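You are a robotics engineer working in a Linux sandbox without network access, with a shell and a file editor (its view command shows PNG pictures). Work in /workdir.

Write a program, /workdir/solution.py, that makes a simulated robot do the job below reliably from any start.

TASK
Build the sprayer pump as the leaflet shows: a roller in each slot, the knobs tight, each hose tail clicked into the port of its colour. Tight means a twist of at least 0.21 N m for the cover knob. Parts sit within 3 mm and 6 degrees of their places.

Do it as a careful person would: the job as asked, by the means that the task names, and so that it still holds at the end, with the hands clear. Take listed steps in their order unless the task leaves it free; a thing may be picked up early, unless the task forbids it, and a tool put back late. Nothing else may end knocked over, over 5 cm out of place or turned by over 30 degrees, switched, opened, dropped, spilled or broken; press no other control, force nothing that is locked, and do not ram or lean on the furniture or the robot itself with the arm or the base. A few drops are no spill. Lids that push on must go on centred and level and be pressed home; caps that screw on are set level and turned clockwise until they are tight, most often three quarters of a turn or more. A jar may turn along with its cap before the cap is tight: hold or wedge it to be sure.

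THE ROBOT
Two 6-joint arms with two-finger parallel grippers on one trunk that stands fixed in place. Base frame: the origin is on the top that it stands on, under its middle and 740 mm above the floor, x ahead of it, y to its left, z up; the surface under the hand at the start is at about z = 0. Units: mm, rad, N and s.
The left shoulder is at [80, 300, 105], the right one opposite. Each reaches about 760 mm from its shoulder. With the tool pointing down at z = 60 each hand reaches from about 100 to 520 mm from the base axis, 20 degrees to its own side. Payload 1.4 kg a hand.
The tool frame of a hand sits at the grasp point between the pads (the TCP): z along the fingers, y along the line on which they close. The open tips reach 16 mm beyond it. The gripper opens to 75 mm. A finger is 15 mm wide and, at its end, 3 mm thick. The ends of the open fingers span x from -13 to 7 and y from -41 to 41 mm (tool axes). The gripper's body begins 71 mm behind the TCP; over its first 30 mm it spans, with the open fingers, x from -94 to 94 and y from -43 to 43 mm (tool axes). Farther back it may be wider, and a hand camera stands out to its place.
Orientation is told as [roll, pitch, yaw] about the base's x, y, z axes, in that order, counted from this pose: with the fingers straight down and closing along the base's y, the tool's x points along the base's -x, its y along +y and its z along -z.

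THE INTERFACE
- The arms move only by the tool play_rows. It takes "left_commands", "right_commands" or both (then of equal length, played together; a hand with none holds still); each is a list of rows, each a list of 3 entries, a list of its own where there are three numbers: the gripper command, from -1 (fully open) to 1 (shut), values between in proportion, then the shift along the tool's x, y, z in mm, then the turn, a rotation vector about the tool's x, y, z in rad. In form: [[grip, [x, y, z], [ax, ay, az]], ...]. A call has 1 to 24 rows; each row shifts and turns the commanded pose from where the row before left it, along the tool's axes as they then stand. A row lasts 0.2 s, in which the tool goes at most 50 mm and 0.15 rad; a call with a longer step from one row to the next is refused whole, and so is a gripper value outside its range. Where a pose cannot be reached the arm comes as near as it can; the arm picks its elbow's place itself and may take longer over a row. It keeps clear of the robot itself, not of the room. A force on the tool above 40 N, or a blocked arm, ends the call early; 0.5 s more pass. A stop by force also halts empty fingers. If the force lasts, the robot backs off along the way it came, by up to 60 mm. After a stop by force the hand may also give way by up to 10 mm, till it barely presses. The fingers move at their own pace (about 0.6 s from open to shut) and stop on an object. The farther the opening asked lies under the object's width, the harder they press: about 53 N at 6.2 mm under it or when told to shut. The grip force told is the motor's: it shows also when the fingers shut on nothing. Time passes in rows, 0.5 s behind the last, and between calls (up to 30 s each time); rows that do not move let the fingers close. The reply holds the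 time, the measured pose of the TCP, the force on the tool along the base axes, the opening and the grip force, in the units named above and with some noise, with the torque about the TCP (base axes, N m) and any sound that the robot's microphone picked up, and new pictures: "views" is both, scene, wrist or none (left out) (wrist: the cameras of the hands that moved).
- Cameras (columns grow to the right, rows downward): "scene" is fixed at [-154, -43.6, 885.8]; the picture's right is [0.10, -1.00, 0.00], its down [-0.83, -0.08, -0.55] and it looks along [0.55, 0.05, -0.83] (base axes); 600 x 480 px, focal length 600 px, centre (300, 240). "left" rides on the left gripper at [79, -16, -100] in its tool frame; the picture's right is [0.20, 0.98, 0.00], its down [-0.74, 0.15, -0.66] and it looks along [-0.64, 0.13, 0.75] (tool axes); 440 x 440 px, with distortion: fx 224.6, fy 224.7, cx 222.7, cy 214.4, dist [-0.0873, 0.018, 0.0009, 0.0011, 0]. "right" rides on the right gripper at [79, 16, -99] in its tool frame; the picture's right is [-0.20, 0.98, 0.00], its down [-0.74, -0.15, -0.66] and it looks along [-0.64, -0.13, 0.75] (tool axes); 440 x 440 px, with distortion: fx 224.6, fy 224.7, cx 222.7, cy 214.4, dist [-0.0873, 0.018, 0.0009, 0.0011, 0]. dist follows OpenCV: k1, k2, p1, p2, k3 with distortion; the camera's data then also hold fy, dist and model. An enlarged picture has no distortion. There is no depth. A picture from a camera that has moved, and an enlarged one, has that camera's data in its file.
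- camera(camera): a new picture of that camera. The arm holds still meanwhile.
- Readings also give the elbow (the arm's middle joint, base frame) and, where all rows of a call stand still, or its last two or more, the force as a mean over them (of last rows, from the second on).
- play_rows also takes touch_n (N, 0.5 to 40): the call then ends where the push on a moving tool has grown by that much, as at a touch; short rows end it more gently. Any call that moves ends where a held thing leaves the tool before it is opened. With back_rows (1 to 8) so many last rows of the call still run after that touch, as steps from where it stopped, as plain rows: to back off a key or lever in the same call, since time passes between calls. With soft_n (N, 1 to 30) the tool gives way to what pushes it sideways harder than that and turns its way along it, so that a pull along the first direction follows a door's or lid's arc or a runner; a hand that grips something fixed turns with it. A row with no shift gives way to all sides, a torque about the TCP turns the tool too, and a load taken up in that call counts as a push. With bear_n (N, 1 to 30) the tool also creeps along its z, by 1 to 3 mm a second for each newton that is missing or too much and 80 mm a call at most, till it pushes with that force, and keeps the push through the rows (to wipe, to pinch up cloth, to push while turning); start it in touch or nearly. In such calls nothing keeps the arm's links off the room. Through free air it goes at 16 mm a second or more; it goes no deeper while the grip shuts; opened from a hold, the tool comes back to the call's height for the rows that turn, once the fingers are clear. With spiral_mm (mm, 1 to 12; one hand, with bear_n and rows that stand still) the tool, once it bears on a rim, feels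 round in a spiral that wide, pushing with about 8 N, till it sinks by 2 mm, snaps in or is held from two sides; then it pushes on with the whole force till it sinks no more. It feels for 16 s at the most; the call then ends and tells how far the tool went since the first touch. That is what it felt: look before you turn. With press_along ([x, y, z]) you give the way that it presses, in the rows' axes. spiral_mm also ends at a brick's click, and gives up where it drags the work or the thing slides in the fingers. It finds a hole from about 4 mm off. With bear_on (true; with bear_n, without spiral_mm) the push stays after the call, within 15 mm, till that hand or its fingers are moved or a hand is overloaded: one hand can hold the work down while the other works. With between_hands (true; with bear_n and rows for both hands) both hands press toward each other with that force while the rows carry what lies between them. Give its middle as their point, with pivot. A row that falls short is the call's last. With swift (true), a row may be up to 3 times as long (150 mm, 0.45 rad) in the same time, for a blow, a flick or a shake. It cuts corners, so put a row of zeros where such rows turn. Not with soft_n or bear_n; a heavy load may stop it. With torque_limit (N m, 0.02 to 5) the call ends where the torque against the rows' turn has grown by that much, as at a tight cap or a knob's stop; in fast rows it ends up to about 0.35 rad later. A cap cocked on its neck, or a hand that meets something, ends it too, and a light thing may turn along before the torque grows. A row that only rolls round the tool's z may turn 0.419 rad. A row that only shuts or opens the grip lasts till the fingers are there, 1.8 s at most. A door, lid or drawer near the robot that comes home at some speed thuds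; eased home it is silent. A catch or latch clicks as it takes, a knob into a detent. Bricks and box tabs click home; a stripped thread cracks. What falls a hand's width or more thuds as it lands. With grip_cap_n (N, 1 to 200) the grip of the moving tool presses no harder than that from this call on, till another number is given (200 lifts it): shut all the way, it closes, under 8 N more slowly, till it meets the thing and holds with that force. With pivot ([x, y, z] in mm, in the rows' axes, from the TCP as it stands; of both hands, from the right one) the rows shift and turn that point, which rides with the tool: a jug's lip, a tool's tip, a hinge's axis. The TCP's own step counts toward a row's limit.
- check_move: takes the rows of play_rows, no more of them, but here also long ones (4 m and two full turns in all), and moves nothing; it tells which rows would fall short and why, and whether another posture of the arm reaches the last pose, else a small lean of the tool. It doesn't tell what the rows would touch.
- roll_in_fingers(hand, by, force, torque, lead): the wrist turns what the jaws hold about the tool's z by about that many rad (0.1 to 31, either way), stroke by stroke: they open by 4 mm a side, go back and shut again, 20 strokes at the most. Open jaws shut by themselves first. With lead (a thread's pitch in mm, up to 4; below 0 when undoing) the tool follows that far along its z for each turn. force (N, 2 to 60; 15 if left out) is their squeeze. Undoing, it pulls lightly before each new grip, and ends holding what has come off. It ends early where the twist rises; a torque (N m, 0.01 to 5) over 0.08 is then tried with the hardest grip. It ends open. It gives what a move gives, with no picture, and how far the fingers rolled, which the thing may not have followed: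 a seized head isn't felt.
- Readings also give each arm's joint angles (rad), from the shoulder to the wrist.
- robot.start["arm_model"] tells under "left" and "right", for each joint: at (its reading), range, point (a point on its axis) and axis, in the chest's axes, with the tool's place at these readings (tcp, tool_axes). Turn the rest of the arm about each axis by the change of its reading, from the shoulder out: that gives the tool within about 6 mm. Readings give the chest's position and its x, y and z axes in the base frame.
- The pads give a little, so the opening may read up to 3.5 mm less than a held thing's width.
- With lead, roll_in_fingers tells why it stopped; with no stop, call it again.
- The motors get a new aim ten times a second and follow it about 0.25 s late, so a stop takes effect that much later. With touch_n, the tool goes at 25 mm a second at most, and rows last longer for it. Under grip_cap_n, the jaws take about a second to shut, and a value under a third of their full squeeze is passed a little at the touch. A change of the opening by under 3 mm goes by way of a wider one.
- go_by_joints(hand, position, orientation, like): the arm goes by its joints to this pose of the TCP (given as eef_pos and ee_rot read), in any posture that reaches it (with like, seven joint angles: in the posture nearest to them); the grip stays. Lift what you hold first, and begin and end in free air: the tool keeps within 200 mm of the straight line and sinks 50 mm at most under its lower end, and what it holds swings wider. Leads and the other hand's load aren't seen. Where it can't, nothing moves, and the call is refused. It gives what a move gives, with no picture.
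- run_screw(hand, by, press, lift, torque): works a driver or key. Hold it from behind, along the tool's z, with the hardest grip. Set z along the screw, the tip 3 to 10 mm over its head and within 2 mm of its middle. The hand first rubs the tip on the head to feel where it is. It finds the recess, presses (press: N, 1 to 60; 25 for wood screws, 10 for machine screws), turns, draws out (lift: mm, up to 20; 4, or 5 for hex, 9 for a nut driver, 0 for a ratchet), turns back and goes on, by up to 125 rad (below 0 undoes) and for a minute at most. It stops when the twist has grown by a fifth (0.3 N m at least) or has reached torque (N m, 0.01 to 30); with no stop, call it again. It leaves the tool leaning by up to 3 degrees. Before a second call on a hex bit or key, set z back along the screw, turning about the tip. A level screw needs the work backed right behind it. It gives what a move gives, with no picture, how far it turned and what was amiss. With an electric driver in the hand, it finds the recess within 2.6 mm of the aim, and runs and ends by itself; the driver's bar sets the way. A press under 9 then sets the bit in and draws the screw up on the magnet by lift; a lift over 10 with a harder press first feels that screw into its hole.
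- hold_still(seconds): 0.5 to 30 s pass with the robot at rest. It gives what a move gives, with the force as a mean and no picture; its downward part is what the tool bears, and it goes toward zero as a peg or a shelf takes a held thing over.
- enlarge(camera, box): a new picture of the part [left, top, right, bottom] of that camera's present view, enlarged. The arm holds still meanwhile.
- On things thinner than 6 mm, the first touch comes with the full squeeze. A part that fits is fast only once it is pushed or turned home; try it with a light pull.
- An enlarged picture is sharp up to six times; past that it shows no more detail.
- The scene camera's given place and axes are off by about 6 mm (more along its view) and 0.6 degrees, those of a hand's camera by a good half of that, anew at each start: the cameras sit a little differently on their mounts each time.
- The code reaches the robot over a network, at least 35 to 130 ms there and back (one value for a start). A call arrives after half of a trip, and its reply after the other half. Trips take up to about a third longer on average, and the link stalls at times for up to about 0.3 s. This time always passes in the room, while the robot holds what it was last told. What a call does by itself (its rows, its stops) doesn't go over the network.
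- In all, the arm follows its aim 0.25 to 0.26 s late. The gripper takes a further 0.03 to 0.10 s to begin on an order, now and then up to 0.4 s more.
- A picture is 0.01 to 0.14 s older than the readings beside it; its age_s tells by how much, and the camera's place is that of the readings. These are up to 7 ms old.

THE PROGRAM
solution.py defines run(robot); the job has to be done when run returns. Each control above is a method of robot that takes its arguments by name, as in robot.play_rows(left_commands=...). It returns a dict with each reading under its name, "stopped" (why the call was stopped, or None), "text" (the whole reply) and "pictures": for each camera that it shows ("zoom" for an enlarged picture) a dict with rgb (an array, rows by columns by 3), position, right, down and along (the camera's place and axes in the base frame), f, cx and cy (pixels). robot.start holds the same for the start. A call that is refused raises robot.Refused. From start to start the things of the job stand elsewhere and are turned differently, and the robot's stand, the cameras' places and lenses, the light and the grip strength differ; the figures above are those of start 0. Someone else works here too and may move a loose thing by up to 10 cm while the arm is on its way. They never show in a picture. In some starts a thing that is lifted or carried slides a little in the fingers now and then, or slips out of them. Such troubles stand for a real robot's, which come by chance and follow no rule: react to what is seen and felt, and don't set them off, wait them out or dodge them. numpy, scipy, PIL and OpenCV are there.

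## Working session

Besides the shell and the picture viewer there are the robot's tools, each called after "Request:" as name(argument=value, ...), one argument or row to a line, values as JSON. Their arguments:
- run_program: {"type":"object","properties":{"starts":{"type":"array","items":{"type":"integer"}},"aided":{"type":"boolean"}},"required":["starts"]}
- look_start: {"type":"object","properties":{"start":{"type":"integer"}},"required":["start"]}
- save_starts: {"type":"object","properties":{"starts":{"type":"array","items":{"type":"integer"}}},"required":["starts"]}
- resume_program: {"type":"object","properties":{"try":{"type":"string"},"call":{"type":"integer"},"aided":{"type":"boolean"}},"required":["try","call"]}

Start 0 reads:
clock: 0.0
left_eef_pos: [399.6, 296.1, 129.5]
left_ee_rot: [-0.01, -0.009, 0.009]
left_force: [-1.1, -0.5, -0.3]
left_torque: [0.0, -0.02, 0.0]
left_grip_width: 75.0
left_grip_force: 0.1
left_joint angles: [0.005, 0.433, 0.0, 1.278, 1.422, 1.56, 0.014]
left_elbow: [192.5, 298.0, 343.9]
right_eef_pos: [308.3, -296.5, 130.3]
right_ee_rot: [0.009, -0.005, -0.009]
right_force: [-0.2, -0.2, -0.5]
right_torque: [0.02, -0.01, 0.0]
right_grip_width: 75.1
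right_grip_force: 0.0
right_joint angles: [0.005, 0.07, 0.0, 1.731, 1.335, 1.562, 0.014]
right_elbow: [97.9, -300.1, 367.6]
chest position: [-0.0, 0.0, 105.2]
chest axes: [[1.0, 0.0, 0.0], [0.0, 1.0, 0.0], [0.0, 0.0, 1.0]]
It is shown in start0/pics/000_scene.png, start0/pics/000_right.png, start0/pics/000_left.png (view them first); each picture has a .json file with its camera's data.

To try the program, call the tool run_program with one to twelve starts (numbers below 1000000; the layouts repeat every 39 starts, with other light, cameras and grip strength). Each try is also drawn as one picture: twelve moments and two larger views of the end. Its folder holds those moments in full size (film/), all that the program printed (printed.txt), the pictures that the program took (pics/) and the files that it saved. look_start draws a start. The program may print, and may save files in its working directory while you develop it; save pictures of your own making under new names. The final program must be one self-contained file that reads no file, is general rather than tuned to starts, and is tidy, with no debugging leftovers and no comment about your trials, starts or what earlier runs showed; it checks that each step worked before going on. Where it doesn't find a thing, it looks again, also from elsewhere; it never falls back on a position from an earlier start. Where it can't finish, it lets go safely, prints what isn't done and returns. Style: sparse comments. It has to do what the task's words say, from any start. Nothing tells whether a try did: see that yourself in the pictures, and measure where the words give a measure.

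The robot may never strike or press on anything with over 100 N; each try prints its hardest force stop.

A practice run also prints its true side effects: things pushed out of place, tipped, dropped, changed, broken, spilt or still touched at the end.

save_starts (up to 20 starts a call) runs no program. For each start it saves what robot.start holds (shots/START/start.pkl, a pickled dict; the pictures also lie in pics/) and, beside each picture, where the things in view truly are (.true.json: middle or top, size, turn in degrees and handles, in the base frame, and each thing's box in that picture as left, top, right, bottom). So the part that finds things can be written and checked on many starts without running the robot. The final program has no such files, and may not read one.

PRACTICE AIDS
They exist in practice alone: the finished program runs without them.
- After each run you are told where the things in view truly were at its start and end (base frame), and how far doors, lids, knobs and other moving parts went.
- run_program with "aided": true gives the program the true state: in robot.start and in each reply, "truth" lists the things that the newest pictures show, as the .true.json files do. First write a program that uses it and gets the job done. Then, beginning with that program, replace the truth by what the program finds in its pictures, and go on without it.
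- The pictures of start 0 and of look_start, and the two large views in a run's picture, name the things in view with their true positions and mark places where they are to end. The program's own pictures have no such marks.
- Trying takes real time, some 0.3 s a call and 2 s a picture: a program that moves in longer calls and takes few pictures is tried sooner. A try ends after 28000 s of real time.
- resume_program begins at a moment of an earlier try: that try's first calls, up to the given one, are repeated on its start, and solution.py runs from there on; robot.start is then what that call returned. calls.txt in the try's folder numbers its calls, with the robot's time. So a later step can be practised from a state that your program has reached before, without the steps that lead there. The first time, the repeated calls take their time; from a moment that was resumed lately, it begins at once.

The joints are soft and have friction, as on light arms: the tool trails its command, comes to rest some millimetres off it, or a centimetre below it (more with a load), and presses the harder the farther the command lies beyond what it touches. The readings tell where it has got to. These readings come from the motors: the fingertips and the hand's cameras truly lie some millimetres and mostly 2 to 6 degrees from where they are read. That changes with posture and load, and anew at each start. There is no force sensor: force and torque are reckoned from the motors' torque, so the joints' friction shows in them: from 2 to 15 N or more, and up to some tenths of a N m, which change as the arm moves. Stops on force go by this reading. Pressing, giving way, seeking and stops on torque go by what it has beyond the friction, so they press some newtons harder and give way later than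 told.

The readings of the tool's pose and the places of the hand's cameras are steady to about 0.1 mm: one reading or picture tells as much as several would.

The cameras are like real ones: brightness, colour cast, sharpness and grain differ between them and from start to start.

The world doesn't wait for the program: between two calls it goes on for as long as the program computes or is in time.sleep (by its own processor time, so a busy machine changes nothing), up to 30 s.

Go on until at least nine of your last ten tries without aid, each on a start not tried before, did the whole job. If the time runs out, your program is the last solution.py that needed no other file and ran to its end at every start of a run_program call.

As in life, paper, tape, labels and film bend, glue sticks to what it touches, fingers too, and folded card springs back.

```bash
cd /workdir; ls -laR . | head -50; for f in start0/pics/*.json; do echo $f; cat $f; echo; done; nproc; free -g; python3 -V; python3 -c "import cv2, scipy, numpy; print(cv2.__version__, scipy.__version__, numpy.__version__)"
```

```text
.:
total 16
drwxr-xr-x  4 agent agent 4096 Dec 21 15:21 .
drwxr-xr-x 22 root  root  4096 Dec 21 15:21 ..
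drwxr-xr-x  2 agent agent 4096 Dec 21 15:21 pics
drwxr-xr-x  3 agent agent 4096 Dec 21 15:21 start0

./pics:
total 8
drwxr-xr-x 2 agent agent 4096 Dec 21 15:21 .
drwxr-xr-x 4 agent agent 4096 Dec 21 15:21 ..

./start0:
total 12
drwxr-xr-x 3 agent agent 4096 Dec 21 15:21 .
drwxr-xr-x 4 agent agent 4096 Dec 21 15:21 ..
drwxr-xr-x 2 agent agent 4096 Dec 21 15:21 pics

./start0/pics:
total 916
drwxr-xr-x 2 agent agent   4096 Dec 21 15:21 .
drwxr-xr-x 3 agent agent   4096 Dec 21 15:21 ..
-rw-r--r-- 1 agent agent    272 Jan  1  1970 000_left.json
-rw-r--r-- 1 agent agent 229688 Jan  1  1970 000_left.png
-rw-r--r-- 1 agent agent    273 Jan  1  1970 000_right.json
-rw-r--r-- 1 agent agent 231226 Jan  1  1970 000_right.png
-rw-r--r-- 1 agent agent    195 Jan  1  1970 000_scene.json
-rw-r--r-- 1 agent agent 447737 Jan  1  1970 000_scene.png
start0/pics/000_left.json
{"position": [319.6, 280.0, 228.6], "right": [-0.212, 0.9772, -0.0118], "down": [0.7322, 0.1668, 0.6605], "along": [0.6474, 0.1313, -0.7508], "f": 224.6, "cx": 222.7, "cy": 214.4, "fy": 224.7, "dist": [-0.0873, 0.018, 0.0009, 0.0011, 0], "model": "radial", "age_s": 0.126}
start0/pics/000_right.json
{"position": [228.3, -280.4, 229.8], "right": [0.2117, 0.9773, 0.0095], "down": [0.7338, -0.1653, 0.659], "along": [0.6456, -0.1325, -0.7521], "f": 224.6, "cx": 222.7, "cy": 214.4, "fy": 224.7, "dist": [-0.0873, 0.018, 0.0009, 0.0011, 0], "model": "radial", "age_s": 0.118}
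start0/pics/000_scene.json
{"position": [-154.0, -43.6, 885.8], "right": [0.0967, -0.9953, 0.0], "down": [-0.8282, -0.0805, -0.5547], "along": [0.5521, 0.0536, -0.8321], "f": 599.8, "cx": 300.0, "cy": 240.0, "age_s": 0.11}
2
               total        used        free      shared  buff/cache   available
Mem:               3           0           3           0           0           3
Swap:              0           0           0
Python 3.13.15
4.12.0 1.16.1 2.3.5
```

View /workdir/start0/pics/000_scene.png

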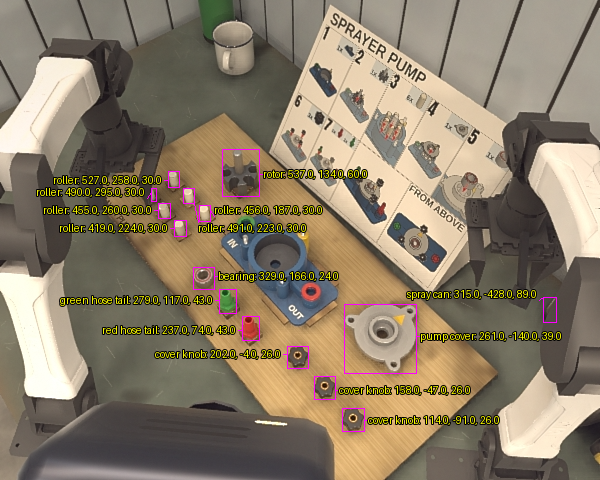

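View /workdir/start0/pics/000_right.png

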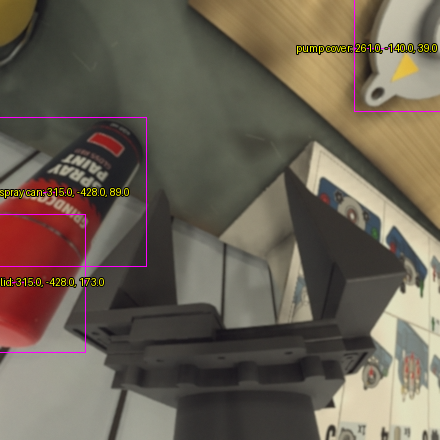

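View /workdir/start0/pics/000_left.png

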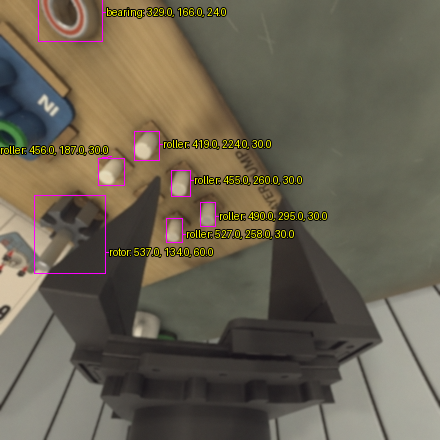

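Request:
save_starts(
  starts=[0,1,2,3,4,5,6,7,8,9,10,11,12,13,14,15,16,17,18,19],
)

```text
shots/0: start.pkl, pics/000_scene.true.json, pics/000_right.true.json, pics/000_left.true.json
shots/1: start.pkl, pics/000_scene.true.json, pics/000_right.true.json, pics/000_left.true.json
shots/2: start.pkl, pics/000_scene.true.json, pics/000_right.true.json, pics/000_left.true.json
shots/3: start.pkl, pics/000_scene.true.json, pics/000_right.true.json, pics/000_left.true.json
shots/4: start.pkl, pics/000_scene.true.json, pics/000_right.true.json, pics/000_left.true.json
shots/5: start.pkl, pics/000_scene.true.json, pics/000_right.true.json, pics/000_left.true.json
shots/6: start.pkl, pics/000_scene.true.json, pics/000_right.true.json, pics/000_left.true.json
shots/7: start.pkl, pics/000_scene.true.json, pics/000_right.true.json, pics/000_left.true.json
shots/8: start.pkl, pics/000_scene.true.json, pics/000_right.true.json, pics/000_left.true.json
shots/9: start.pkl, pics/000_scene.true.json, pics/000_right.true.json, pics/000_left.true.json
shots/10: start.pkl, pics/000_scene.true.json, pics/000_right.true.json, pics/000_left.true.json
shots/11: start.pkl, pics/000_scene.true.json, pics/000_right.true.json, pics/000_left.true.json
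shots/12: start.pkl, pics/000_scene.true.json, pics/000_right.true.json, pics/000_left.true.json
shots/13: start.pkl, pics/000_scene.true.json, pics/000_right.true.json, pics/000_left.true.json
shots/14: start.pkl, pics/000_scene.true.json, pics/000_right.true.json, pics/000_left.true.json
shots/15: start.pkl, pics/000_scene.true.json, pics/000_right.true.json, pics/000_left.true.json
shots/16: start.pkl, pics/000_scene.true.json, pics/000_right.true.json, pics/000_left.true.json
shots/17: start.pkl, pics/000_scene.true.json, pics/000_right.true.json, pics/000_left.true.json
shots/18: start.pkl, pics/000_scene.true.json, pics/000_right.true.json, pics/000_left.true.json
shots/19: start.pkl, pics/000_scene.true.json, pics/000_right.true.json, pics/000_left.true.json
```

```bash
cd /workdir; cat > solution.py <<'EOF'
import numpy as np
def run(robot):
    print({k:(v if k not in('pictures',) else list(v)) for k,v in robot.start.items()})
    for box in ([270,0,520,200],[270,100,520,300],[290,10,410,106],[370,50,490,146],[270,80,390,176],[340,100,480,212],[330,160,480,280],[200,190,360,330],[130,140,290,270],[280,290,440,440]):
        r=robot.enlarge(camera='scene',box=box)
        print(r['text'])
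        p=r['pictures']['zoom']
        print({k:(v if k!='rgb' else v.shape) for k,v in p.items()})
EOF
```

```text
(no output)
```

Request:
run_program(
  starts=[0],
  aided=true,
)

```text
start 0: the program ran to its end; ended at 1 s after 10 calls; force stops 0; side effects: none; picture: runs/002_start0/film.png
truly, at the start (base frame, mm): rotor middle [537.0, 134.0, 60.0], turned -135.0 degrees; roller middle [527.0, 258.0, 30.0], turned -135.0 degrees; roller middle [491.0, 223.0, 30.0], turned -135.0 degrees; roller middle [456.0, 187.0, 30.0], turned -135.0 degrees; roller middle [490.0, 295.0, 30.0], turned -135.0 degrees; roller middle [455.0, 260.0, 30.0], turned -135.0 degrees; roller middle [419.0, 224.0, 30.0], turned -135.0 degrees; pump cover middle [261.0, -140.0, 39.0], turned -135.0 degrees; bearing middle [329.0, 166.0, 24.0], turned -135.0 degrees; cover knob middle [202.0, -4.0, 26.0], turned -135.0 degrees; cover knob middle [158.0, -47.0, 26.0], turned -135.0 degrees; cover knob middle [114.0, -91.0, 26.0], turned -135.0 degrees; green hose tail middle [279.0, 117.0, 43.0], turned -135.0 degrees; red hose tail middle [237.0, 74.0, 43.0], turned -135.0 degrees; lid middle [315.0, -428.0, 173.0], turned -135.0 degrees; spray can middle [315.0, -428.0, 89.0], turned -135.0 degrees
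truly, at the end (base frame, mm): rotor middle [537.0, 134.0, 60.0], turned -135.0 degrees; roller middle [527.0, 258.0, 30.0], turned -135.0 degrees; roller middle [491.0, 223.0, 30.0], turned -135.0 degrees; roller middle [456.0, 187.0, 30.0], turned -135.0 degrees; roller middle [490.0, 295.0, 30.0], turned -135.0 degrees; roller middle [455.0, 260.0, 30.0], turned -135.0 degrees; roller middle [419.0, 224.0, 30.0], turned -135.0 degrees; pump cover middle [261.0, -140.0, 39.0], turned -135.0 degrees; bearing middle [329.0, 166.0, 24.0], turned -135.0 degrees; cover knob middle [202.0, -4.0, 26.0], turned -135.0 degrees; cover knob middle [158.0, -47.0, 26.0], turned -135.0 degrees; cover knob middle [114.0, -91.0, 26.0], turned -135.0 degrees; green hose tail middle [279.0, 117.0, 43.0], turned -135.0 degrees; red hose tail middle [237.0, 74.0, 43.0], turned -135.0 degrees; lid middle [315.0, -428.0, 173.0], turned -135.0 degrees; spray can middle [315.0, -428.0, 89.0], turned -135.0 degrees
 1439.6, 'cx': 72.0, 'cy': 336.0, 'age_s': 0.104, 'rgb': (480, 600, 3)}
5.00 times; it has an f, cx and cy of its own
{'position': array([-154. ,  -43.6,  885.8]), 'right': array([ 0.0967, -0.9953,  0.    ]), 'down': array([-0.8282, -0.0805, -0.5547]), 'along': array([ 0.5521,  0.0536, -0.8321]), 'f': 2999.1, 'cx': 50.0, 'cy': 1150.0, 'age_s': 0.131, 'rgb': (480, 600, 3)}
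5.00 times; it has an f, cx and cy of its own
{'position': array([-154. ,  -43.6,  885.8]), 'right': array([ 0.0967, -0.9953,  0.    ]), 'down': array([-0.8282, -0.0805, -0.5547]), 'along': array([ 0.5521,  0.0536, -0.8321]), 'f': 2999.1, 'cx': -350.0, 'cy': 950.0, 'age_s': 0.124, 'rgb': (480, 600, 3)}
5.00 times; it has an f, cx and cy of its own
{'position': array([-154. ,  -43.6,  885.8]), 'right': array([ 0.0967, -0.9953,  0.    ]), 'down': array([-0.8282, -0.0805, -0.5547]), 'along': array([ 0.5521,  0.0536, -0.8321]), 'f': 2999.1, 'cx': 150.0, 'cy': 800.0, 'age_s': 0.108, 'rgb': (480, 600, 3)}
4.29 times; it has an f, cx and cy of its own
{'position': array([-154. ,  -43.6,  885.8]), 'right': array([ 0.0967, -0.9953,  0.    ]), 'down': array([-0.8282, -0.0805, -0.5547]), 'along': array([ 0.5521,  0.0536, -0.8321]), 'f': 2570.7, 'cx': -171.4, 'cy': 600.0, 'age_s': 0.111, 'rgb': (480, 600, 3)}
4.00 times; it has an f, cx and cy of its own
{'position': array([-154. ,  -43.6,  885.8]), 'right': array([ 0.0967, -0.9953,  0.    ]), 'down': array([-0.8282, -0.0805, -0.5547]), 'along': array([ 0.5521,  0.0536, -0.8321]), 'f': 2399.3, 'cx': -120.0, 'cy': 320.0, 'age_s': 0.105, 'rgb': (480, 600, 3)}
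3.43 times; it has an f, cx and cy of its own
{'position': array([-154. ,  -43.6,  885.8]), 'right': array([ 0.0967, -0.9953,  0.    ]), 'down': array([-0.8282, -0.0805, -0.5547]), 'along': array([ 0.5521,  0.0536, -0.8321]), 'f': 2056.5, 'cx': 368.6, 'cy': 171.4, 'age_s': 0.109, 'rgb': (480, 600, 3)}
3.69 times; it has an f, cx and cy of its own
{'position': array([-154. ,  -43.6,  885.8]), 'right': array([ 0.0967, -0.9953,  0.    ]), 'down': array([-0.8282, -0.0805, -0.5547]), 'along': array([ 0.5521,  0.0536, -0.8321]), 'f': 2214.7, 'cx': 632.3, 'cy': 369.2, 'age_s': 0.102, 'rgb': (480, 600, 3)}
3.20 times; it has an f, cx and cy of its own
{'position': array([-154. ,  -43.6,  885.8]), 'right': array([ 0.0967, -0.9953,  0.    ]), 'down': array([-0.8282, -0.0805, -0.5547]), 'along': array([ 0.5521,  0.0536, -0.8321]), 'f': 1919.4, 'cx': 108.0, 'cy': -160.0, 'age_s': 0.129, 'rgb': (480, 600, 3)}
```

```bash
cd /workdir; ls -R runs shots/0; head -c 6000 runs/002_start0/printed.txt; echo; cat shots/0/pics/000_scene.true.json; cat runs/002_start0/calls.txt
```

```text
runs:
002_start0

runs/002_start0:
calls.txt
film
film.png
pics
printed.txt
solution.py

runs/002_start0/film:
00_0s.png
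01_0s.png
02_0s.png
03_0s.png
04_0s.png
05_0s.png
06_1s.png
07_1s.png
08_1s.png
09_1s.png
10_1s.png
11_1s.png

runs/002_start0/pics:
000_left.json
000_left.png
000_right.json
000_right.png
000_scene.json
000_scene.png
001_zoom.json
001_zoom.png
002_zoom.json
002_zoom.png
003_zoom.json
003_zoom.png
004_zoom.json
004_zoom.png
005_zoom.json
005_zoom.png
006_zoom.json
006_zoom.png
007_zoom.json
007_zoom.png
008_zoom.json
008_zoom.png
009_zoom.json
009_zoom.png
010_zoom.json
010_zoom.png

shots/0:
pics
start.pkl

shots/0/pics:
000_left.json
000_left.png
000_left.true.json
000_right.json
000_right.png
000_right.true.json
000_scene.json
000_scene.png
000_scene.true.json
{'stopped': None, 'text': 'clock: 0.0\nleft_eef_pos: [399.6, 296.1, 129.5]\nleft_ee_rot: [-0.01, -0.009, 0.009]\nleft_force: [-1.1, -0.5, -0.3]\nleft_torque: [0.0, -0.02, 0.0]\nleft_grip_width: 75.0\nleft_grip_force: 0.1\nleft_joint angles: [0.005, 0.433, 0.0, 1.278, 1.422, 1.56, 0.014]\nleft_elbow: [192.5, 298.0, 343.9]\nright_eef_pos: [308.3, -296.5, 130.3]\nright_ee_rot: [0.009, -0.005, -0.009]\nright_force: [-0.2, -0.2, -0.5]\nright_torque: [0.02, -0.01, 0.0]\nright_grip_width: 75.1\nright_grip_force: 0.0\nright_joint angles: [0.005, 0.07, 0.0, 1.731, 1.335, 1.562, 0.014]\nright_elbow: [97.9, -300.1, 367.6]\nchest position: [-0.0, 0.0, 105.2]\nchest axes: [[1.0, 0.0, 0.0], [0.0, 1.0, 0.0], [0.0, 0.0, 1.0]]', 'clock': 0.0, 'left_eef_pos': [399.6, 296.1, 129.5], 'left_ee_rot': [-0.01, -0.009, 0.009], 'left_force': [-1.1, -0.5, -0.3], 'left_torque': [0.0, -0.02, 0.0], 'left_grip_width': 75.0, 'left_grip_force': 0.1, 'left_joint angles': [0.005, 0.433, 0.0, 1.278, 1.422, 1.56, 0.014], 'left_elbow': [192.5, 298.0, 343.9], 'right_eef_pos': [308.3, -296.5, 130.3], 'right_ee_rot': [0.009, -0.005, -0.009], 'right_force':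 [-0.2, -0.2, -0.5], 'right_torque': [0.02, -0.01, 0.0], 'right_grip_width': 75.1, 'right_grip_force': 0.0, 'right_joint angles': [0.005, 0.07, 0.0, 1.731, 1.335, 1.562, 0.014], 'right_elbow': [97.9, -300.1, 367.6], 'chest position': [-0.0, 0.0, 105.2], 'chest axes': [[1.0, 0.0, 0.0], [0.0, 1.0, 0.0], [0.0, 0.0, 1.0]], 'truth': [{'name': 'rotor', 'centre': [537.0, 134.0, 60.0], 'size': [62.0, 65.0, 92.0], 'yaw': -135.0, 'tilt': 0, 'foot_top_z': [14.0, 106.0]}, {'name': 'roller', 'centre': [527.0, 258.0, 30.0], 'size': [16.0, 16.0, 31.0], 'yaw': -135.0, 'tilt': 0, 'foot_top_z': [14.0, 45.0]}, {'name': 'roller', 'centre': [491.0, 223.0, 30.0], 'size': [16.0, 16.0, 31.0], 'yaw': -135.0, 'tilt': 0, 'foot_top_z': [14.0, 45.0]}, {'name': 'roller', 'centre': [456.0, 187.0, 30.0], 'size': [16.0, 16.0, 31.0], 'yaw': -135.0, 'tilt': 0, 'foot_top_z': [14.0, 45.0]}, {'name': 'roller', 'centre': [490.0, 295.0, 30.0], 'size': [16.0, 16.0, 31.0], 'yaw': -135.0, 'tilt': 0, 'foot_top_z': [14.0, 45.0]}, {'name': 'roller', 'centre': [455.0, 260.0, 30.0], 'size': [16.0, 16.0, 31.0], 'yaw': -135.0, 'tilt': 0, 'foot_top_z': [14.0, 45.0]}, {'name': 'roller', 'centre': [419.0, 224.0, 30.0], 'size': [16.0, 16.0, 31.0], 'yaw': -135.0, 'tilt': 0, 'foot_top_z': [14.0, 45.0]}, {'name': 'pump cover', 'centre': [261.0, -140.0, 39.0], 'size': [115.0, 113.0, 25.0], 'yaw': -135.0, 'tilt': 0, 'foot_top_z': [26.0, 51.0]}, {'name': 'bearing', 'centre': [329.0, 166.0, 24.0], 'size': [32.0, 32.0, 20.0], 'yaw': -135.0, 'tilt': 0, 'foot_top_z': [14.0, 34.0]}, {'name': 'cover knob', 'centre': [202.0, -4.0, 26.0], 'size': [31.0, 31.0, 24.0], 'yaw': -135.0, 'tilt': 0, 'foot_top_z': [14.0, 38.0]}, {'name': 'cover knob', 'centre': [158.0, -47.0, 26.0], 'size': [31.0, 31.0, 24.0], 'yaw': -135.0, 'tilt': 0, 'foot_top_z':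 [14.0, 38.0]}, {'name': 'cover knob', 'centre': [114.0, -91.0, 26.0], 'size': [31.0, 31.0, 24.0], 'yaw': -135.0, 'tilt': 0, 'foot_top_z': [14.0, 38.0]}, {'name': 'green hose tail', 'centre': [279.0, 117.0, 43.0], 'size': [24.0, 28.0, 58.0], 'yaw': -135.0, 'tilt': 0, 'foot_top_z': [14.0, 72.0]}, {'name': 'red hose tail', 'centre': [237.0, 74.0, 43.0], 'size': [24.0, 28.0, 58.0], 'yaw': -135.0, 'tilt': 0, 'foot_top_z': [14.0, 72.0]}, {'name': 'lid', 'centre': [315.0, -428.0, 173.0], 'size': [66.0, 66.0, 51.0], 'yaw': -135.0, 'tilt': 0, 'foot_top_z': [147.0, 199.0]}, {'name': 'spray can', 'centre': [315.0, -428.0, 89.0], 'size': [66.0, 66.0, 179.0], 'yaw': -135.0, 'tilt': 0, 'foot_top_z': [0.0, 179.0]}], 'pictures': ['scene', 'right', 'left'], 'arm_model': {'left': {'at': [0.00454, 0.43267, 0.0, 1.27741, 1.42297, 1.56032, 0.01396], 'range': [[-2.58309, 3.01942], [-1.53589, 2.05949], [0.0, 0.0], [0.03491, 3.05433], [-1.53589, 1.53589], [0.03491, 3.10669], [-2.05949, 2.05949]], 'point': [[60.0, 300.0, -40.9], [80.0, 299.9, 0.0], [80.0, 299.9, 0.0], [190.7, 299.4, 239.7], [441.7, 298.2, 265.1], [481.8, 298.1, 191.4], [442.6, 297.9, 155.8]], 'axis': [[0.0, 0.0, -1.0], [0.0045, 1.0, 0.0], [0.0, 0.0, 0.0], [0.0045, 1.0, 0.0], [0.0045, 1.0, 0.0], [1.0, -0.0045, 0.0084], [-0.0083, 0.0104, 0.9999]], 'slides': [False, False, False, False, False, False, False], 'tcp': [399.7, 296.1, 24.4], 'tool_axes': [[-0.9999, -0.0095, -0.0083], [-0.0094, 0.9999, -0.0105], [0.0083, -0.0104, -0.9999]]}, 'right': {'at': [0.00593, 0.07034, 0.0, 1.73067, 1.33448, 1.56242, 0.01449], 'range': [[-2.58309, 3.01942], [-1.53589, 2.05949], [0.0, 0.0], [0.03491, 3.05433], [-1.53589, 1.53589], [0.03491, 3.10669], [-2.05949, 2.05949]], 'point': [[60.0, -300.0, -40.9], [80.0, -299.9, 0.0], [80.0, -299.9, 0.0], [98.6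, -299.7, 263.4], [350.8, -298.3, 265.9], [390.7, -298.1, 192.1], [351.4, -298.0, 156.6]], 'axis': [[0.0, 0.0, 1.0], [-0.0059, 1.0, 0.0], [0.0, 0.0, 0.0], [-0.0059, 1.0, 0.0], [-0.0059, 1.0, 0.0], [-1.0, -0.0059, -0.006], [0.006, 0.0084, -0.9999]], 'slides': [False, False, False, False, False, False, False], 'tcp': [308.2, -296.5, 25.3], 'tool_axes': [[-0.9999, 0.0087, -0.0059], [0.0086, 0.9999, 0.0085], [0.006, 0.0084, -0.9999]]}}}
2.40 times; it has an f, cx and cy of its own
{'position': array([-154. ,  -43.6,  885.8]), 'right': array([ 0.0967, -0.9953,  0.    ]), 'down': array([-0.8282, -0.0805, -0.5547]), 'along': array([ 0.5521,  0.0536, -0.8321]), 'f': 1439.6, 'cx': 72.0, 'cy': 576.0, 'age_s': 0.124, 'rgb': (480, 600, 3)}
2.40 times; it has an f, cx and cy of its own
{'position': array([-154. ,  -43.6,  885.8]), 'right': array([ 0.0967, -0.9953,  0.    ]), 'down': array([-0.8282, -0.0805, -0.5547]), 'along': array([ 0.5521,  0.0536, -0.8321]), 'f': 1439.6, 'cx': 72.0, 'cy': 336.0, 'age_s': 0.104, 'rgb': (480, 600, 3)}
5.00 times; it has an f, cx and cy of its own
{'position': array([-154. ,  -43.6,  885.8]), 'right': array([ 0.0967, -0.9953,  0.    ]), 'down': array([-0.8282, -0.0805, -0.5547]), 'along': array([ 0.5521,  0.0536, -0
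{"time_s": 0.0, "things": [{"name": "rotor", "centre": [537.0, 134.0, 60.0], "size": [62.0, 65.0, 92.0], "yaw": -135.0, "tilt": 0, "foot_top_z": [14.0, 106.0], "box": [222, 149, 259, 196]}, {"name": "roller", "centre": [527.0, 258.0, 30.0], "size": [16.0, 16.0, 31.0], "yaw": -135.0, "tilt": 0, "foot_top_z": [14.0, 45.0], "box": [168, 171, 179, 187]}, {"name": "roller", "centre": [491.0, 223.0, 30.0], "size": [16.0, 16.0, 31.0], "yaw": -135.0, "tilt": 0, "foot_top_z": [14.0, 45.0], "box": [183, 188, 194, 203]}, {"name": "roller", "centre": [456.0, 187.0, 30.0], "size": [16.0, 16.0, 31.0], "yaw": -135.0, "tilt": 0, "foot_top_z": [14.0, 45.0], "box": [199, 205, 210, 221]}, {"name": "roller", "centre": [490.0, 295.0, 30.0], "size": [16.0, 16.0, 31.0], "yaw": -135.0, "tilt": 0, "foot_top_z": [14.0, 45.0], "box": [151, 188, 156, 201]}, {"name": "roller", "centre": [455.0, 260.0, 30.0], "size": [16.0, 16.0, 31.0], "yaw": -135.0, "tilt": 0, "foot_top_z": [14.0, 45.0], "box": [158, 203, 170, 218]}, {"name": "roller", "centre": [419.0, 224.0, 30.0], "size": [16.0, 16.0, 31.0], "yaw": -135.0, "tilt": 0, "foot_top_z": [14.0, 45.0], "box": [174, 220, 186, 236]}, {"name": "pump cover", "centre": [261.0, -140.0, 39.0], "size": [115.0, 113.0, 25.0], "yaw": -135.0, "tilt": 0, "foot_top_z": [26.0, 51.0], "box": [344, 304, 416, 373]}, {"name": "bearing", "centre": [329.0, 166.0, 24.0], "size": [32.0, 32.0, 20.0], "yaw": -135.0, "tilt": 0, "foot_top_z": [14.0, 34.0], "box": [193, 267, 214, 289]}, {"name": "cover knob", "centre": [202.0, -4.0, 26.0], "size": [31.0, 31.0, 24.0], "yaw": -135.0, "tilt": 0, "foot_top_z": [14.0, 38.0], "box": [287, 346, 308, 368]}, {"name": "cover knob", "centre": [158.0, -47.0, 26.0], "size": [31.0, 31.0, 24.0], "yaw": -135.0, "tilt": 0, "foot_top_z": [14.0, 38.0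], "box": [314, 376, 335, 399]}, {"name": "cover knob", "centre": [114.0, -91.0, 26.0], "size": [31.0, 31.0, 24.0], "yaw": -135.0, "tilt": 0, "foot_top_z": [14.0, 38.0], "box": [342, 408, 364, 431]}, {"name": "green hose tail", "centre": [279.0, 117.0, 43.0], "size": [24.0, 28.0, 58.0], "yaw": -135.0, "tilt": 0, "foot_top_z": [14.0, 72.0], "box": [219, 289, 236, 313]}, {"name": "red hose tail", "centre": [237.0, 74.0, 43.0], "size": [24.0, 28.0, 58.0], "yaw": -135.0, "tilt": 0, "foot_top_z": [14.0, 72.0], "box": [242, 316, 259, 340]}, {"name": "lid", "centre": [315.0, -428.0, 173.0], "size": [66.0, 66.0, 51.0], "yaw": -135.0, "tilt": 0, "foot_top_z": [147.0, 199.0]}, {"name": "spray can", "centre": [315.0, -428.0, 89.0], "size": [66.0, 66.0, 179.0], "yaw": -135.0, "tilt": 0, "foot_top_z": [0.0, 179.0], "box": [543, 297, 556, 322]}]}1 0.1 s enlarge
2 0.2 s enlarge
3 0.2 s enlarge
4 0.3 s enlarge
5 0.3 s enlarge
6 0.4 s enlarge
7 0.5 s enlarge
8 0.5 s enlarge
9 0.6 s enlarge
10 0.7 s enlarge
```

View /workdir/runs/002_start0/pics/001_zoom.png

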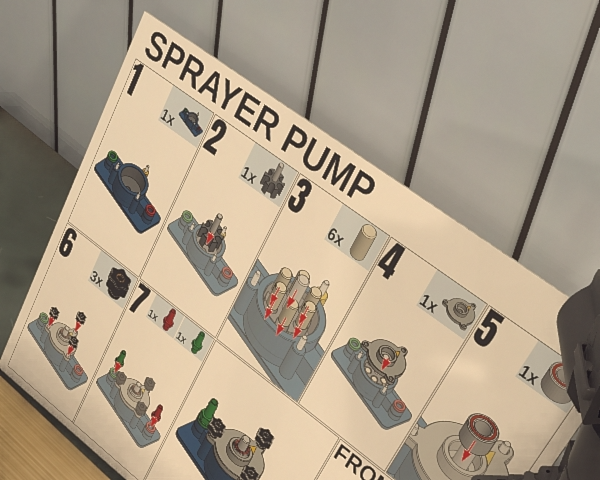

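View /workdir/runs/002_start0/pics/002_zoom.png

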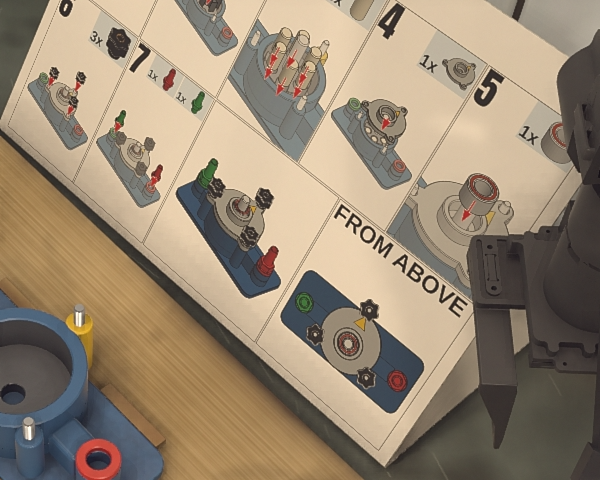

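```bash
cd /workdir; mkdir -p tmp; cat > mont.py <<'EOF'
import sys, cv2, numpy as np
def mont(files, out, cols=2, scale=1.0, label=True):
    ims=[cv2.imread(f) if isinstance(f,str) else f for f in files]
    h=max(i.shape[0] for i in ims); w=max(i.shape[1] for i in ims)
    rows=(len(ims)+cols-1)//cols
    M=np.zeros((rows*h,cols*w,3),np.uint8)
    for k,i in enumerate(ims):
        M[(k//cols)*h:(k//cols)*h+i.shape[0],(k%cols)*w:(k%cols)*w+i.shape[1]]=i
        if label and isinstance(files[k],str):
            cv2.putText(M,'/'.join(files[k].split('/')[-3:]).replace('pics/','').replace('.png',''),((k%cols)*w+3,(k//cols)*h+16),0,0.5,(0,255,255),1)
    if scale!=1: M=cv2.resize(M,None,fx=scale,fy=scale,interpolation=cv2.INTER_AREA if scale<1 else cv2.INTER_CUBIC)
    cv2.imwrite(out,M)
if __name__=='__main__':
    mont(sys.argv[4:],sys.argv[1],int(sys.argv[2]),float(sys.argv[3]))
EOF
python3 mont.py tmp/a.png 2 1 runs/002_start0/pics/00{3,4,5,6}_zoom.png; python3 mont.py tmp/b.png 2 1 runs/002_start0/pics/0{07,08,09,10}_zoom.png
```

```text
(no output)
```

View /workdir/tmp/a.png

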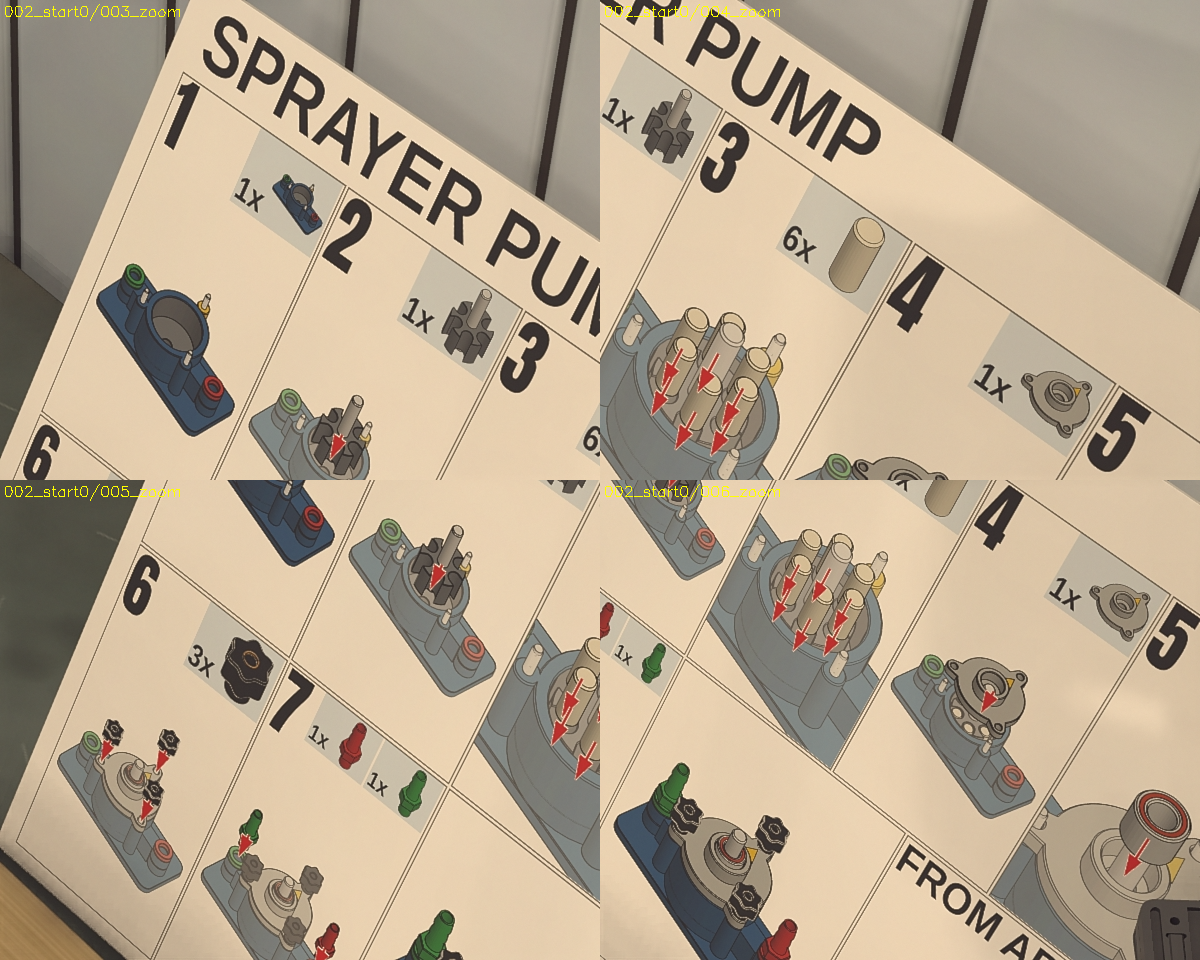

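View /workdir/tmp/b.png

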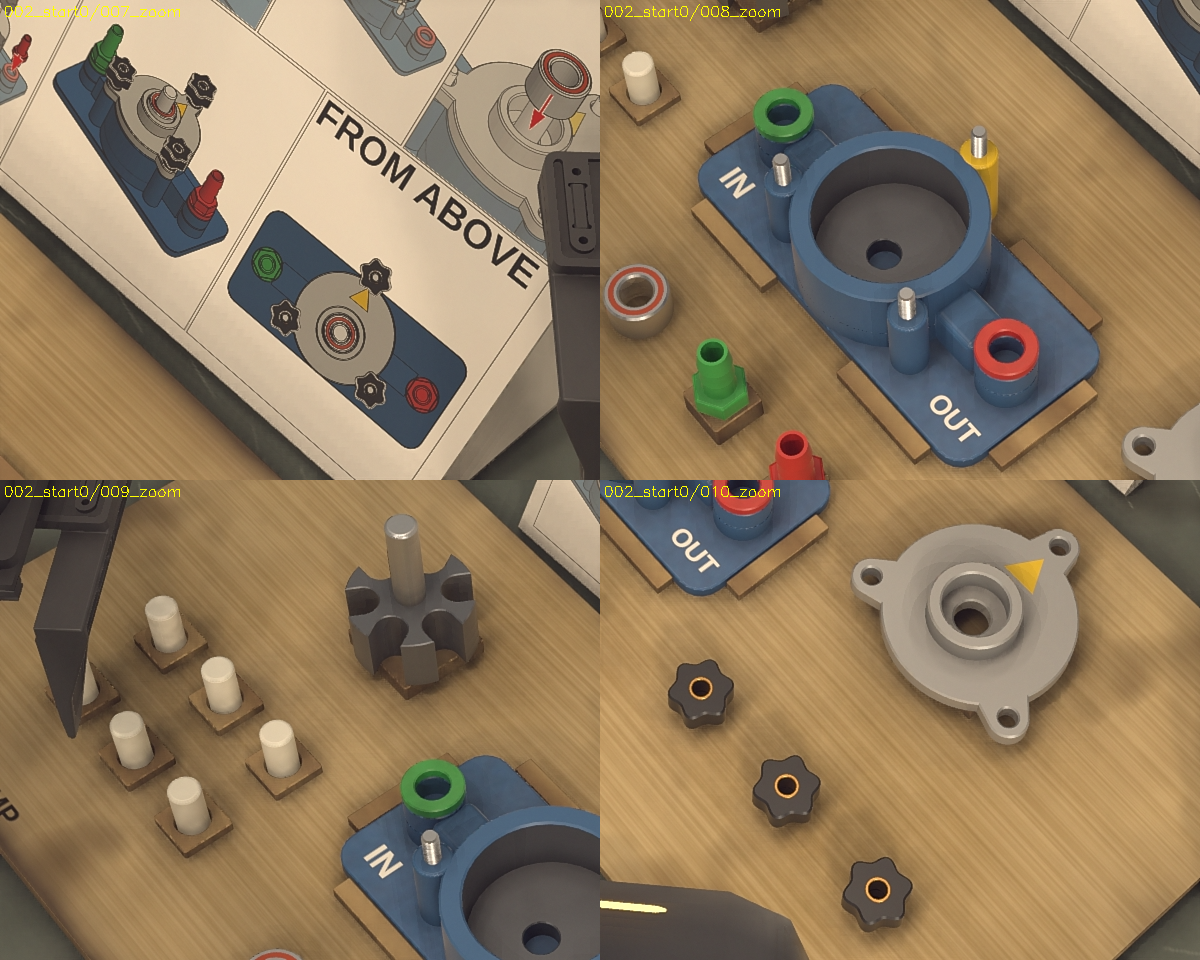

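```bash
cd /workdir; python3 mont.py tmp/a.png 3 1 shots/{1,2,3,4,5,6,7,8,9}/pics/000_scene.png;  python3 mont.py tmp/b.png 3 1 shots/{10,11,12,13,14,15,16,17,18}/pics/000_scene.png
python3 - <<'EOF'
import json,pickle
for s in range(20):
    t=json.load(open(f'shots/{s}/pics/000_scene.true.json'))['things']
    st=pickle.load(open(f'shots/{s}/start.pkl','rb'))
    print(s, st['left_eef_pos'],st['right_eef_pos'],st['chest position'],st['pictures']['scene']['position'])
    print('   ', '; '.join(f"{x['name']} {[int(v) for v in x['centre']]} {x['yaw']:.0f}" for x in t))
EOF
```

```text
0 [399.6, 296.1, 129.5] [308.3, -296.5, 130.3] [-0.0, 0.0, 105.2] [-154.   -43.6  885.8]
    rotor [537, 134, 60] -135; roller [527, 258, 30] -135; roller [491, 223, 30] -135; roller [456, 187, 30] -135; roller [490, 295, 30] -135; roller [455, 260, 30] -135; roller [419, 224, 30] -135; pump cover [261, -140, 39] -135; bearing [329, 166, 24] -135; cover knob [202, -4, 26] -135; cover knob [158, -47, 26] -135; cover knob [114, -91, 26] -135; green hose tail [279, 117, 43] -135; red hose tail [237, 74, 43] -135; lid [315, -428, 173] -135; spray can [315, -428, 89] -135
1 [399.9, 296.4, 131.0] [308.2, -296.6, 130.4] [-0.0, -0.1, 104.9] [-956.4 -202.9 1109.5]
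    rotor [537, 134, 60] -135; roller [527, 258, 30] -135; roller [491, 223, 30] -135; roller [456, 187, 30] -135; roller [490, 295, 30] -135; roller [455, 260, 30] -135; roller [419, 224, 30] -135; pump cover [261, -140, 39] -135; bearing [329, 166, 24] -135; cover knob [202, -4, 26] -135; cover knob [158, -47, 26] -135; cover knob [114, -91, 26] -135; green hose tail [279, 117, 43] -135; lid [315, -428, 173] -135; spray can [315, -428, 89] -135; ear defenders [159, -499, 41] -155
2 [399.8, 296.2, 130.3] [301.2, -241.6, 130.3] [-0.1, -0.0, 105.0] [-240.2 -214.1  695.7]
    rotor [537, 134, 60] -135; roller [527, 258, 30] -135; roller [491, 223, 30] -135; roller [456, 187, 30] -135; roller [490, 295, 30] -135; roller [455, 260, 30] -135; roller [419, 224, 30] -135; pump cover [261, -140, 39] -135; bearing [329, 166, 24] -135; cover knob [202, -4, 26] -135; cover knob [158, -47, 26] -135; cover knob [114, -91, 26] -135; green hose tail [279, 117, 43] -135; red hose tail [237, 74, 43] -135; lid [315, -428, 173] -135; spray can [315, -428, 89] -135
3 [399.5, 296.9, 130.1] [308.4, -296.9, 130.3] [-0.1, -0.1, 105.0] [-276.3 -280.7  667.7]
    rotor [537, 134, 60] -135; roller [527, 258, 30] -135; roller [491, 223, 30] -135; roller [456, 187, 30] -135; roller [490, 295, 30] -135; roller [455, 260, 30] -135; roller [419, 224, 30] -135; pump cover [261, -140, 39] -135; bearing [329, 166, 24] -135; cover knob [202, -4, 26] -135; cover knob [158, -47, 26] -135; cover knob [114, -91, 26] -135; green hose tail [279, 117, 43] -135; red hose tail [237, 74, 43] -135; lid [315, -428, 173] -135; spray can [315, -428, 89] -135
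4 [399.4, 296.2, 121.0] [309.4, -296.6, 295.6] [-0.1, -0.0, 105.0] [-127.1 -151.2  877.4]
    rotor [537, 134, 60] -135; roller [527, 258, 30] -135; roller [491, 223, 30] -135; roller [456, 187, 30] -135; roller [490, 295, 30] -135; roller [455, 260, 30] -135; roller [419, 224, 30] -135; pump cover [261, -140, 39] -135; bearing [329, 166, 24] -135; cover knob [202, -4, 26] -135; cover knob [158, -47, 26] -135; cover knob [114, -91, 26] -135; green hose tail [279, 117, 43] -135; red hose tail [237, 74, 43] -135; lid [315, -428, 173] -135; spray can [315, -428, 89] -135
5 [400.0, 297.0, 135.2] [309.6, -297.1, 181.2] [0.1, -0.2, 104.9] [-1013.5  -226.3  1000.8]
    rotor [537, 134, 60] -135; roller [527, 258, 30] -135; roller [491, 223, 30] -135; roller [456, 187, 30] -135; roller [490, 295, 30] -135; roller [455, 260, 30] -135; roller [419, 224, 30] -135; pump cover [261, -140, 39] -135; bearing [329, 166, 24] -135; cover knob [202, -4, 26] -135; cover knob [158, -47, 26] -135; cover knob [114, -91, 26] -135; green hose tail [279, 117, 43] -135; lid [315, -428, 173] -135; spray can [315, -428, 89] -135; pump body [370, 40, 49] -135
6 [399.3, 296.3, 114.8] [301.1, -241.5, 130.3] [-0.0, 0.1, 105.2] [-302.6 -233.7  605. ]
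    rotor [537, 134, 60] -135; roller [527, 258, 30] -135; roller [491, 223, 30] -135; roller [456, 187, 30] -135; roller [490, 295, 30] -135; roller [455, 260, 30] -135; roller [419, 224, 30] -135; pump cover [261, -140, 39] -135; bearing [329, 166, 24] -135; cover knob [202, -4, 26] -135; cover knob [158, -47, 26] -135; cover knob [114, -91, 26] -135; green hose tail [279, 117, 43] -135; red hose tail [237, 74, 43] -135; lid [315, -428, 173] -135; spray can [315, -428, 89] -135
7 [399.5, 296.2, 129.9] [308.6, -297.0, 130.2] [-0.0, -0.2, 105.0] [-271.5 -189.1  735.3]
    rotor [537, 134, 60] -135; roller [527, 258, 30] -135; roller [491, 223, 30] -135; roller [456, 187, 30] -135; roller [490, 295, 30] -135; roller [455, 260, 30] -135; roller [419, 224, 30] -135; pump cover [261, -140, 39] -135; bearing [329, 166, 24] -135; cover knob [202, -4, 26] -135; cover knob [158, -47, 26] -135; cover knob [114, -91, 26] -135; green hose tail [279, 117, 43] -135; red hose tail [237, 74, 43] -135; lid [315, -428, 173] -135; spray can [315, -428, 89] -135
8 [399.5, 296.4, 129.8] [308.3, -297.3, 130.4] [0.1, 0.0, 105.1] [-281.8 -188.7  721.4]
    rotor [537, 134, 60] -135; roller [527, 258, 30] -135; roller [491, 223, 30] -135; roller [456, 187, 30] -135; roller [490, 295, 30] -135; roller [455, 260, 30] -135; roller [419, 224, 30] -135; pump cover [261, -140, 39] -135; bearing [329, 166, 24] -135; cover knob [202, -4, 26] -135; cover knob [158, -47, 26] -135; cover knob [114, -91, 26] -135; green hose tail [279, 117, 43] -135; red hose tail [237, 74, 43] -135; lid [315, -428, 173] -135; spray can [315, -428, 89] -135
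9 [399.2, 296.5, 133.7] [308.9, -297.1, 181.0] [0.2, 0.2, 104.9] [-296.8 -190.4  696.4]
    rotor [537, 134, 60] -135; roller [527, 258, 30] -135; roller [491, 223, 30] -135; roller [456, 187, 30] -135; roller [490, 295, 30] -135; roller [455, 260, 30] -135; roller [419, 224, 30] -135; pump cover [261, -140, 39] -135; bearing [329, 166, 24] -135; cover knob [202, -4, 26] -135; cover knob [158, -47, 26] -135; cover knob [114, -91, 26] -135; green hose tail [279, 117, 43] -135; red hose tail [237, 74, 43] -135; lid [315, -428, 173] -135; spray can [315, -428, 89] -135
10 [399.7, 297.0, 121.3] [301.5, -241.4, 130.6] [-0.1, 0.1, 104.9] [-265.6  -61.3  741.1]
    rotor [537, 134, 60] -135; roller [527, 258, 30] -135; roller [491, 223, 30] -135; roller [456, 187, 30] -135; roller [490, 295, 30] -135; roller [455, 260, 30] -135; roller [419, 224, 30] -135; pump cover [261, -140, 39] -135; bearing [329, 166, 24] -135; cover knob [202, -4, 26] -135; cover knob [158, -47, 26] -135; cover knob [114, -91, 26] -135; green hose tail [279, 117, 43] -135; red hose tail [237, 74, 43] -135; lid [315, -428, 173] -135; spray can [315, -428, 89] -135
11 [400.0, 296.7, 132.9] [301.4, -241.4, 130.3] [0.1, 0.1, 105.1] [-293.4 -185.7  651.5]
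    rotor [537, 134, 60] -135; roller [527, 258, 30] -135; roller [491, 223, 30] -135; roller [456, 187, 30] -135; roller [490, 295, 30] -135; roller [455, 260, 30] -135; roller [419, 224, 30] -135; pump cover [261, -140, 39] -135; bearing [329, 166, 24] -135; cover knob [202, -4, 26] -135; cover knob [158, -47, 26] -135; cover knob [114, -91, 26] -135; green hose tail [279, 117, 43] -135; red hose tail [237, 74, 43] -135; lid [315, -428, 173] -135; spray can [315, -428, 89] -135
12 [399.8, 296.3, 130.3] [308.4, -296.8, 130.4] [0.0, -0.0, 105.0] [-141.2  -82.2  883.5]
    rotor [537, 134, 60] -135; roller [527, 258, 30] -135; roller [491, 223, 30] -135; roller [456, 187, 30] -135; roller [490, 295, 30] -135; roller [455, 260, 30] -135; roller [419, 224, 30] -135; pump cover [261, -140, 39] -135; bearing [329, 166, 24] -135; cover knob [202, -4, 26] -135; cover knob [158, -47, 26] -135; cover knob [114, -91, 26] -135; green hose tail [279, 117, 43] -135; red hose tail [237, 74, 43] -135; lid [315, -428, 173] -135; spray can [315, -428, 89] -135
13 [396.7, 296.6, 141.0] [309.4, -297.0, 181.2] [0.1, 0.0, 104.9] [-678.  -178.9 1405.7]
    rotor [537, 134, 60] -135; roller [527, 258, 30] -135; roller [491, 223, 30] -135; roller [456, 187, 30] -135; roller [490, 295, 30] -135; roller [455, 260, 30] -135; roller [419, 224, 30] -135; pump cover [261, -140, 39] -135; bearing [329, 166, 24] -135; cover knob [202, -4, 26] -135; cover knob [158, -47, 26] -135; cover knob [114, -91, 26] -135; green hose tail [279, 117, 43] -135; red hose tail [237, 74, 43] -135; lid [315, -428, 173] -135; spray can [315, -428, 89] -135
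14 [399.8, 296.3, 130.0] [308.3, -296.9, 130.1] [0.0, -0.0, 105.3] [ 51.2 101.6 996. ]
    rotor [537, 134, 60] -135; roller [527, 258, 30] -135; roller [491, 223, 30] -135; roller [456, 187, 30] -135; roller [490, 295, 30] -135; roller [455, 260, 30] -135; roller [419, 224, 30] -135; pump cover [261, -140, 39] -135; bearing [329, 166, 24] -135; cover knob [202, -4, 26] -135; cover knob [158, -47, 26] -135; cover knob [114, -91, 26] -135; green hose tail [279, 117, 43] -135; red hose tail [237, 74, 43] -135; lid [315, -428, 173] -135; spray can [315, -428, 89] -135
15 [399.4, 296.5, 130.5] [308.9, -296.7, 181.1] [0.1, 0.0, 105.1] [-158.1  -12.8  880.2]
    rotor [537, 134, 60] -135; roller [527, 258, 30] -135; roller [491, 223, 30] -135; roller [456, 187, 30] -135; roller [490, 295, 30] -135; roller [455, 260, 30] -135; roller [419, 224, 30] -135; pump cover [261, -140, 39] -135; bearing [329, 166, 24] -135; cover knob [202, -4, 26] -135; cover knob [158, -47, 26] -135; cover knob [114, -91, 26] -135; green hose tail [279, 117, 43] -135; red hose tail [237, 74, 43] -135; lid [315, -428, 173] -135; spray can [315, -428, 89] -135
16 [399.7, 296.4, 129.9] [308.2, -296.9, 130.2] [-0.0, 0.1, 105.0] [-743.4  -63.6 1379.1]
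    rotor [537, 134, 60] -135; roller [527, 258, 30] -135; roller [491, 223, 30] -135; roller [456, 187, 30] -135; roller [490, 295, 30] -135; roller [455, 260, 30] -135; roller [419, 224, 30] -135; pump cover [261, -140, 39] -135; bearing [329, 166, 24] -135; cover knob [202, -4, 26] -135; cover knob [158, -47, 26] -135; cover knob [114, -91, 26] -135; green hose tail [279, 117, 43] -135; red hose tail [237, 74, 43] -135; lid [315, -428, 173] -135; spray can [315, -428, 89] -135
17 [399.5, 296.5, 129.4] [309.0, -297.1, 181.2] [0.0, 0.0, 104.9] [-161.6  -64.4  868.2]
    rotor [537, 134, 60] -135; roller [527, 258, 30] -135; roller [491, 223, 30] -135; roller [456, 187, 30] -135; roller [490, 295, 30] -135; roller [455, 260, 30] -135; roller [419, 224, 30] -135; pump cover [261, -140, 39] -135; bearing [329, 166, 24] -135; cover knob [202, -4, 26] -135; cover knob [158, -47, 26] -135; cover knob [114, -91, 26] -135; green hose tail [279, 117, 43] -135; red hose tail [237, 74, 43] -135; lid [315, -428, 173] -135; spray can [315, -428, 89] -135
18 [399.9, 296.6, 129.9] [308.4, -298.0, 130.2] [0.0, -0.2, 105.0] [-192.5  -84.9  846.7]
    rotor [537, 134, 60] -135; roller [527, 258, 30] -135; roller [491, 223, 30] -135; roller [456, 187, 30] -135; roller [490, 295, 30] -135; roller [455, 260, 30] -135; roller [419, 224, 30] -135; pump cover [261, -140, 39] -135; bearing [329, 166, 24] -135; cover knob [202, -4, 26] -135; cover knob [158, -47, 26] -135; cover knob [114, -91, 26] -135; green hose tail [279, 117, 43] -135; lid [315, -428, 173] -135; spray can [315, -428, 89] -135; ear defenders [159, -499, 41] -155
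19 [398.9, 296.4, 119.8] [309.1, -296.5, 181.2] [-0.1, 0.1, 105.0] [-574.5 -326.4  866.3]
    rotor [537, 134, 60] -135; roller [527, 258, 30] -135; roller [491, 223, 30] -135; roller [456, 187, 30] -135; roller [490, 295, 30] -135; roller [455, 260, 30] -135; roller [419, 224, 30] -135; pump cover [261, -140, 39] -135; bearing [329, 166, 24] -135; cover knob [202, -4, 26] -135; cover knob [158, -47, 26] -135; cover knob [114, -91, 26] -135; green hose tail [279, 117, 43] -135; red hose tail [237, 74, 43] -135; lid [315, -428, 173] -135; spray can [315, -428, 89] -135
```

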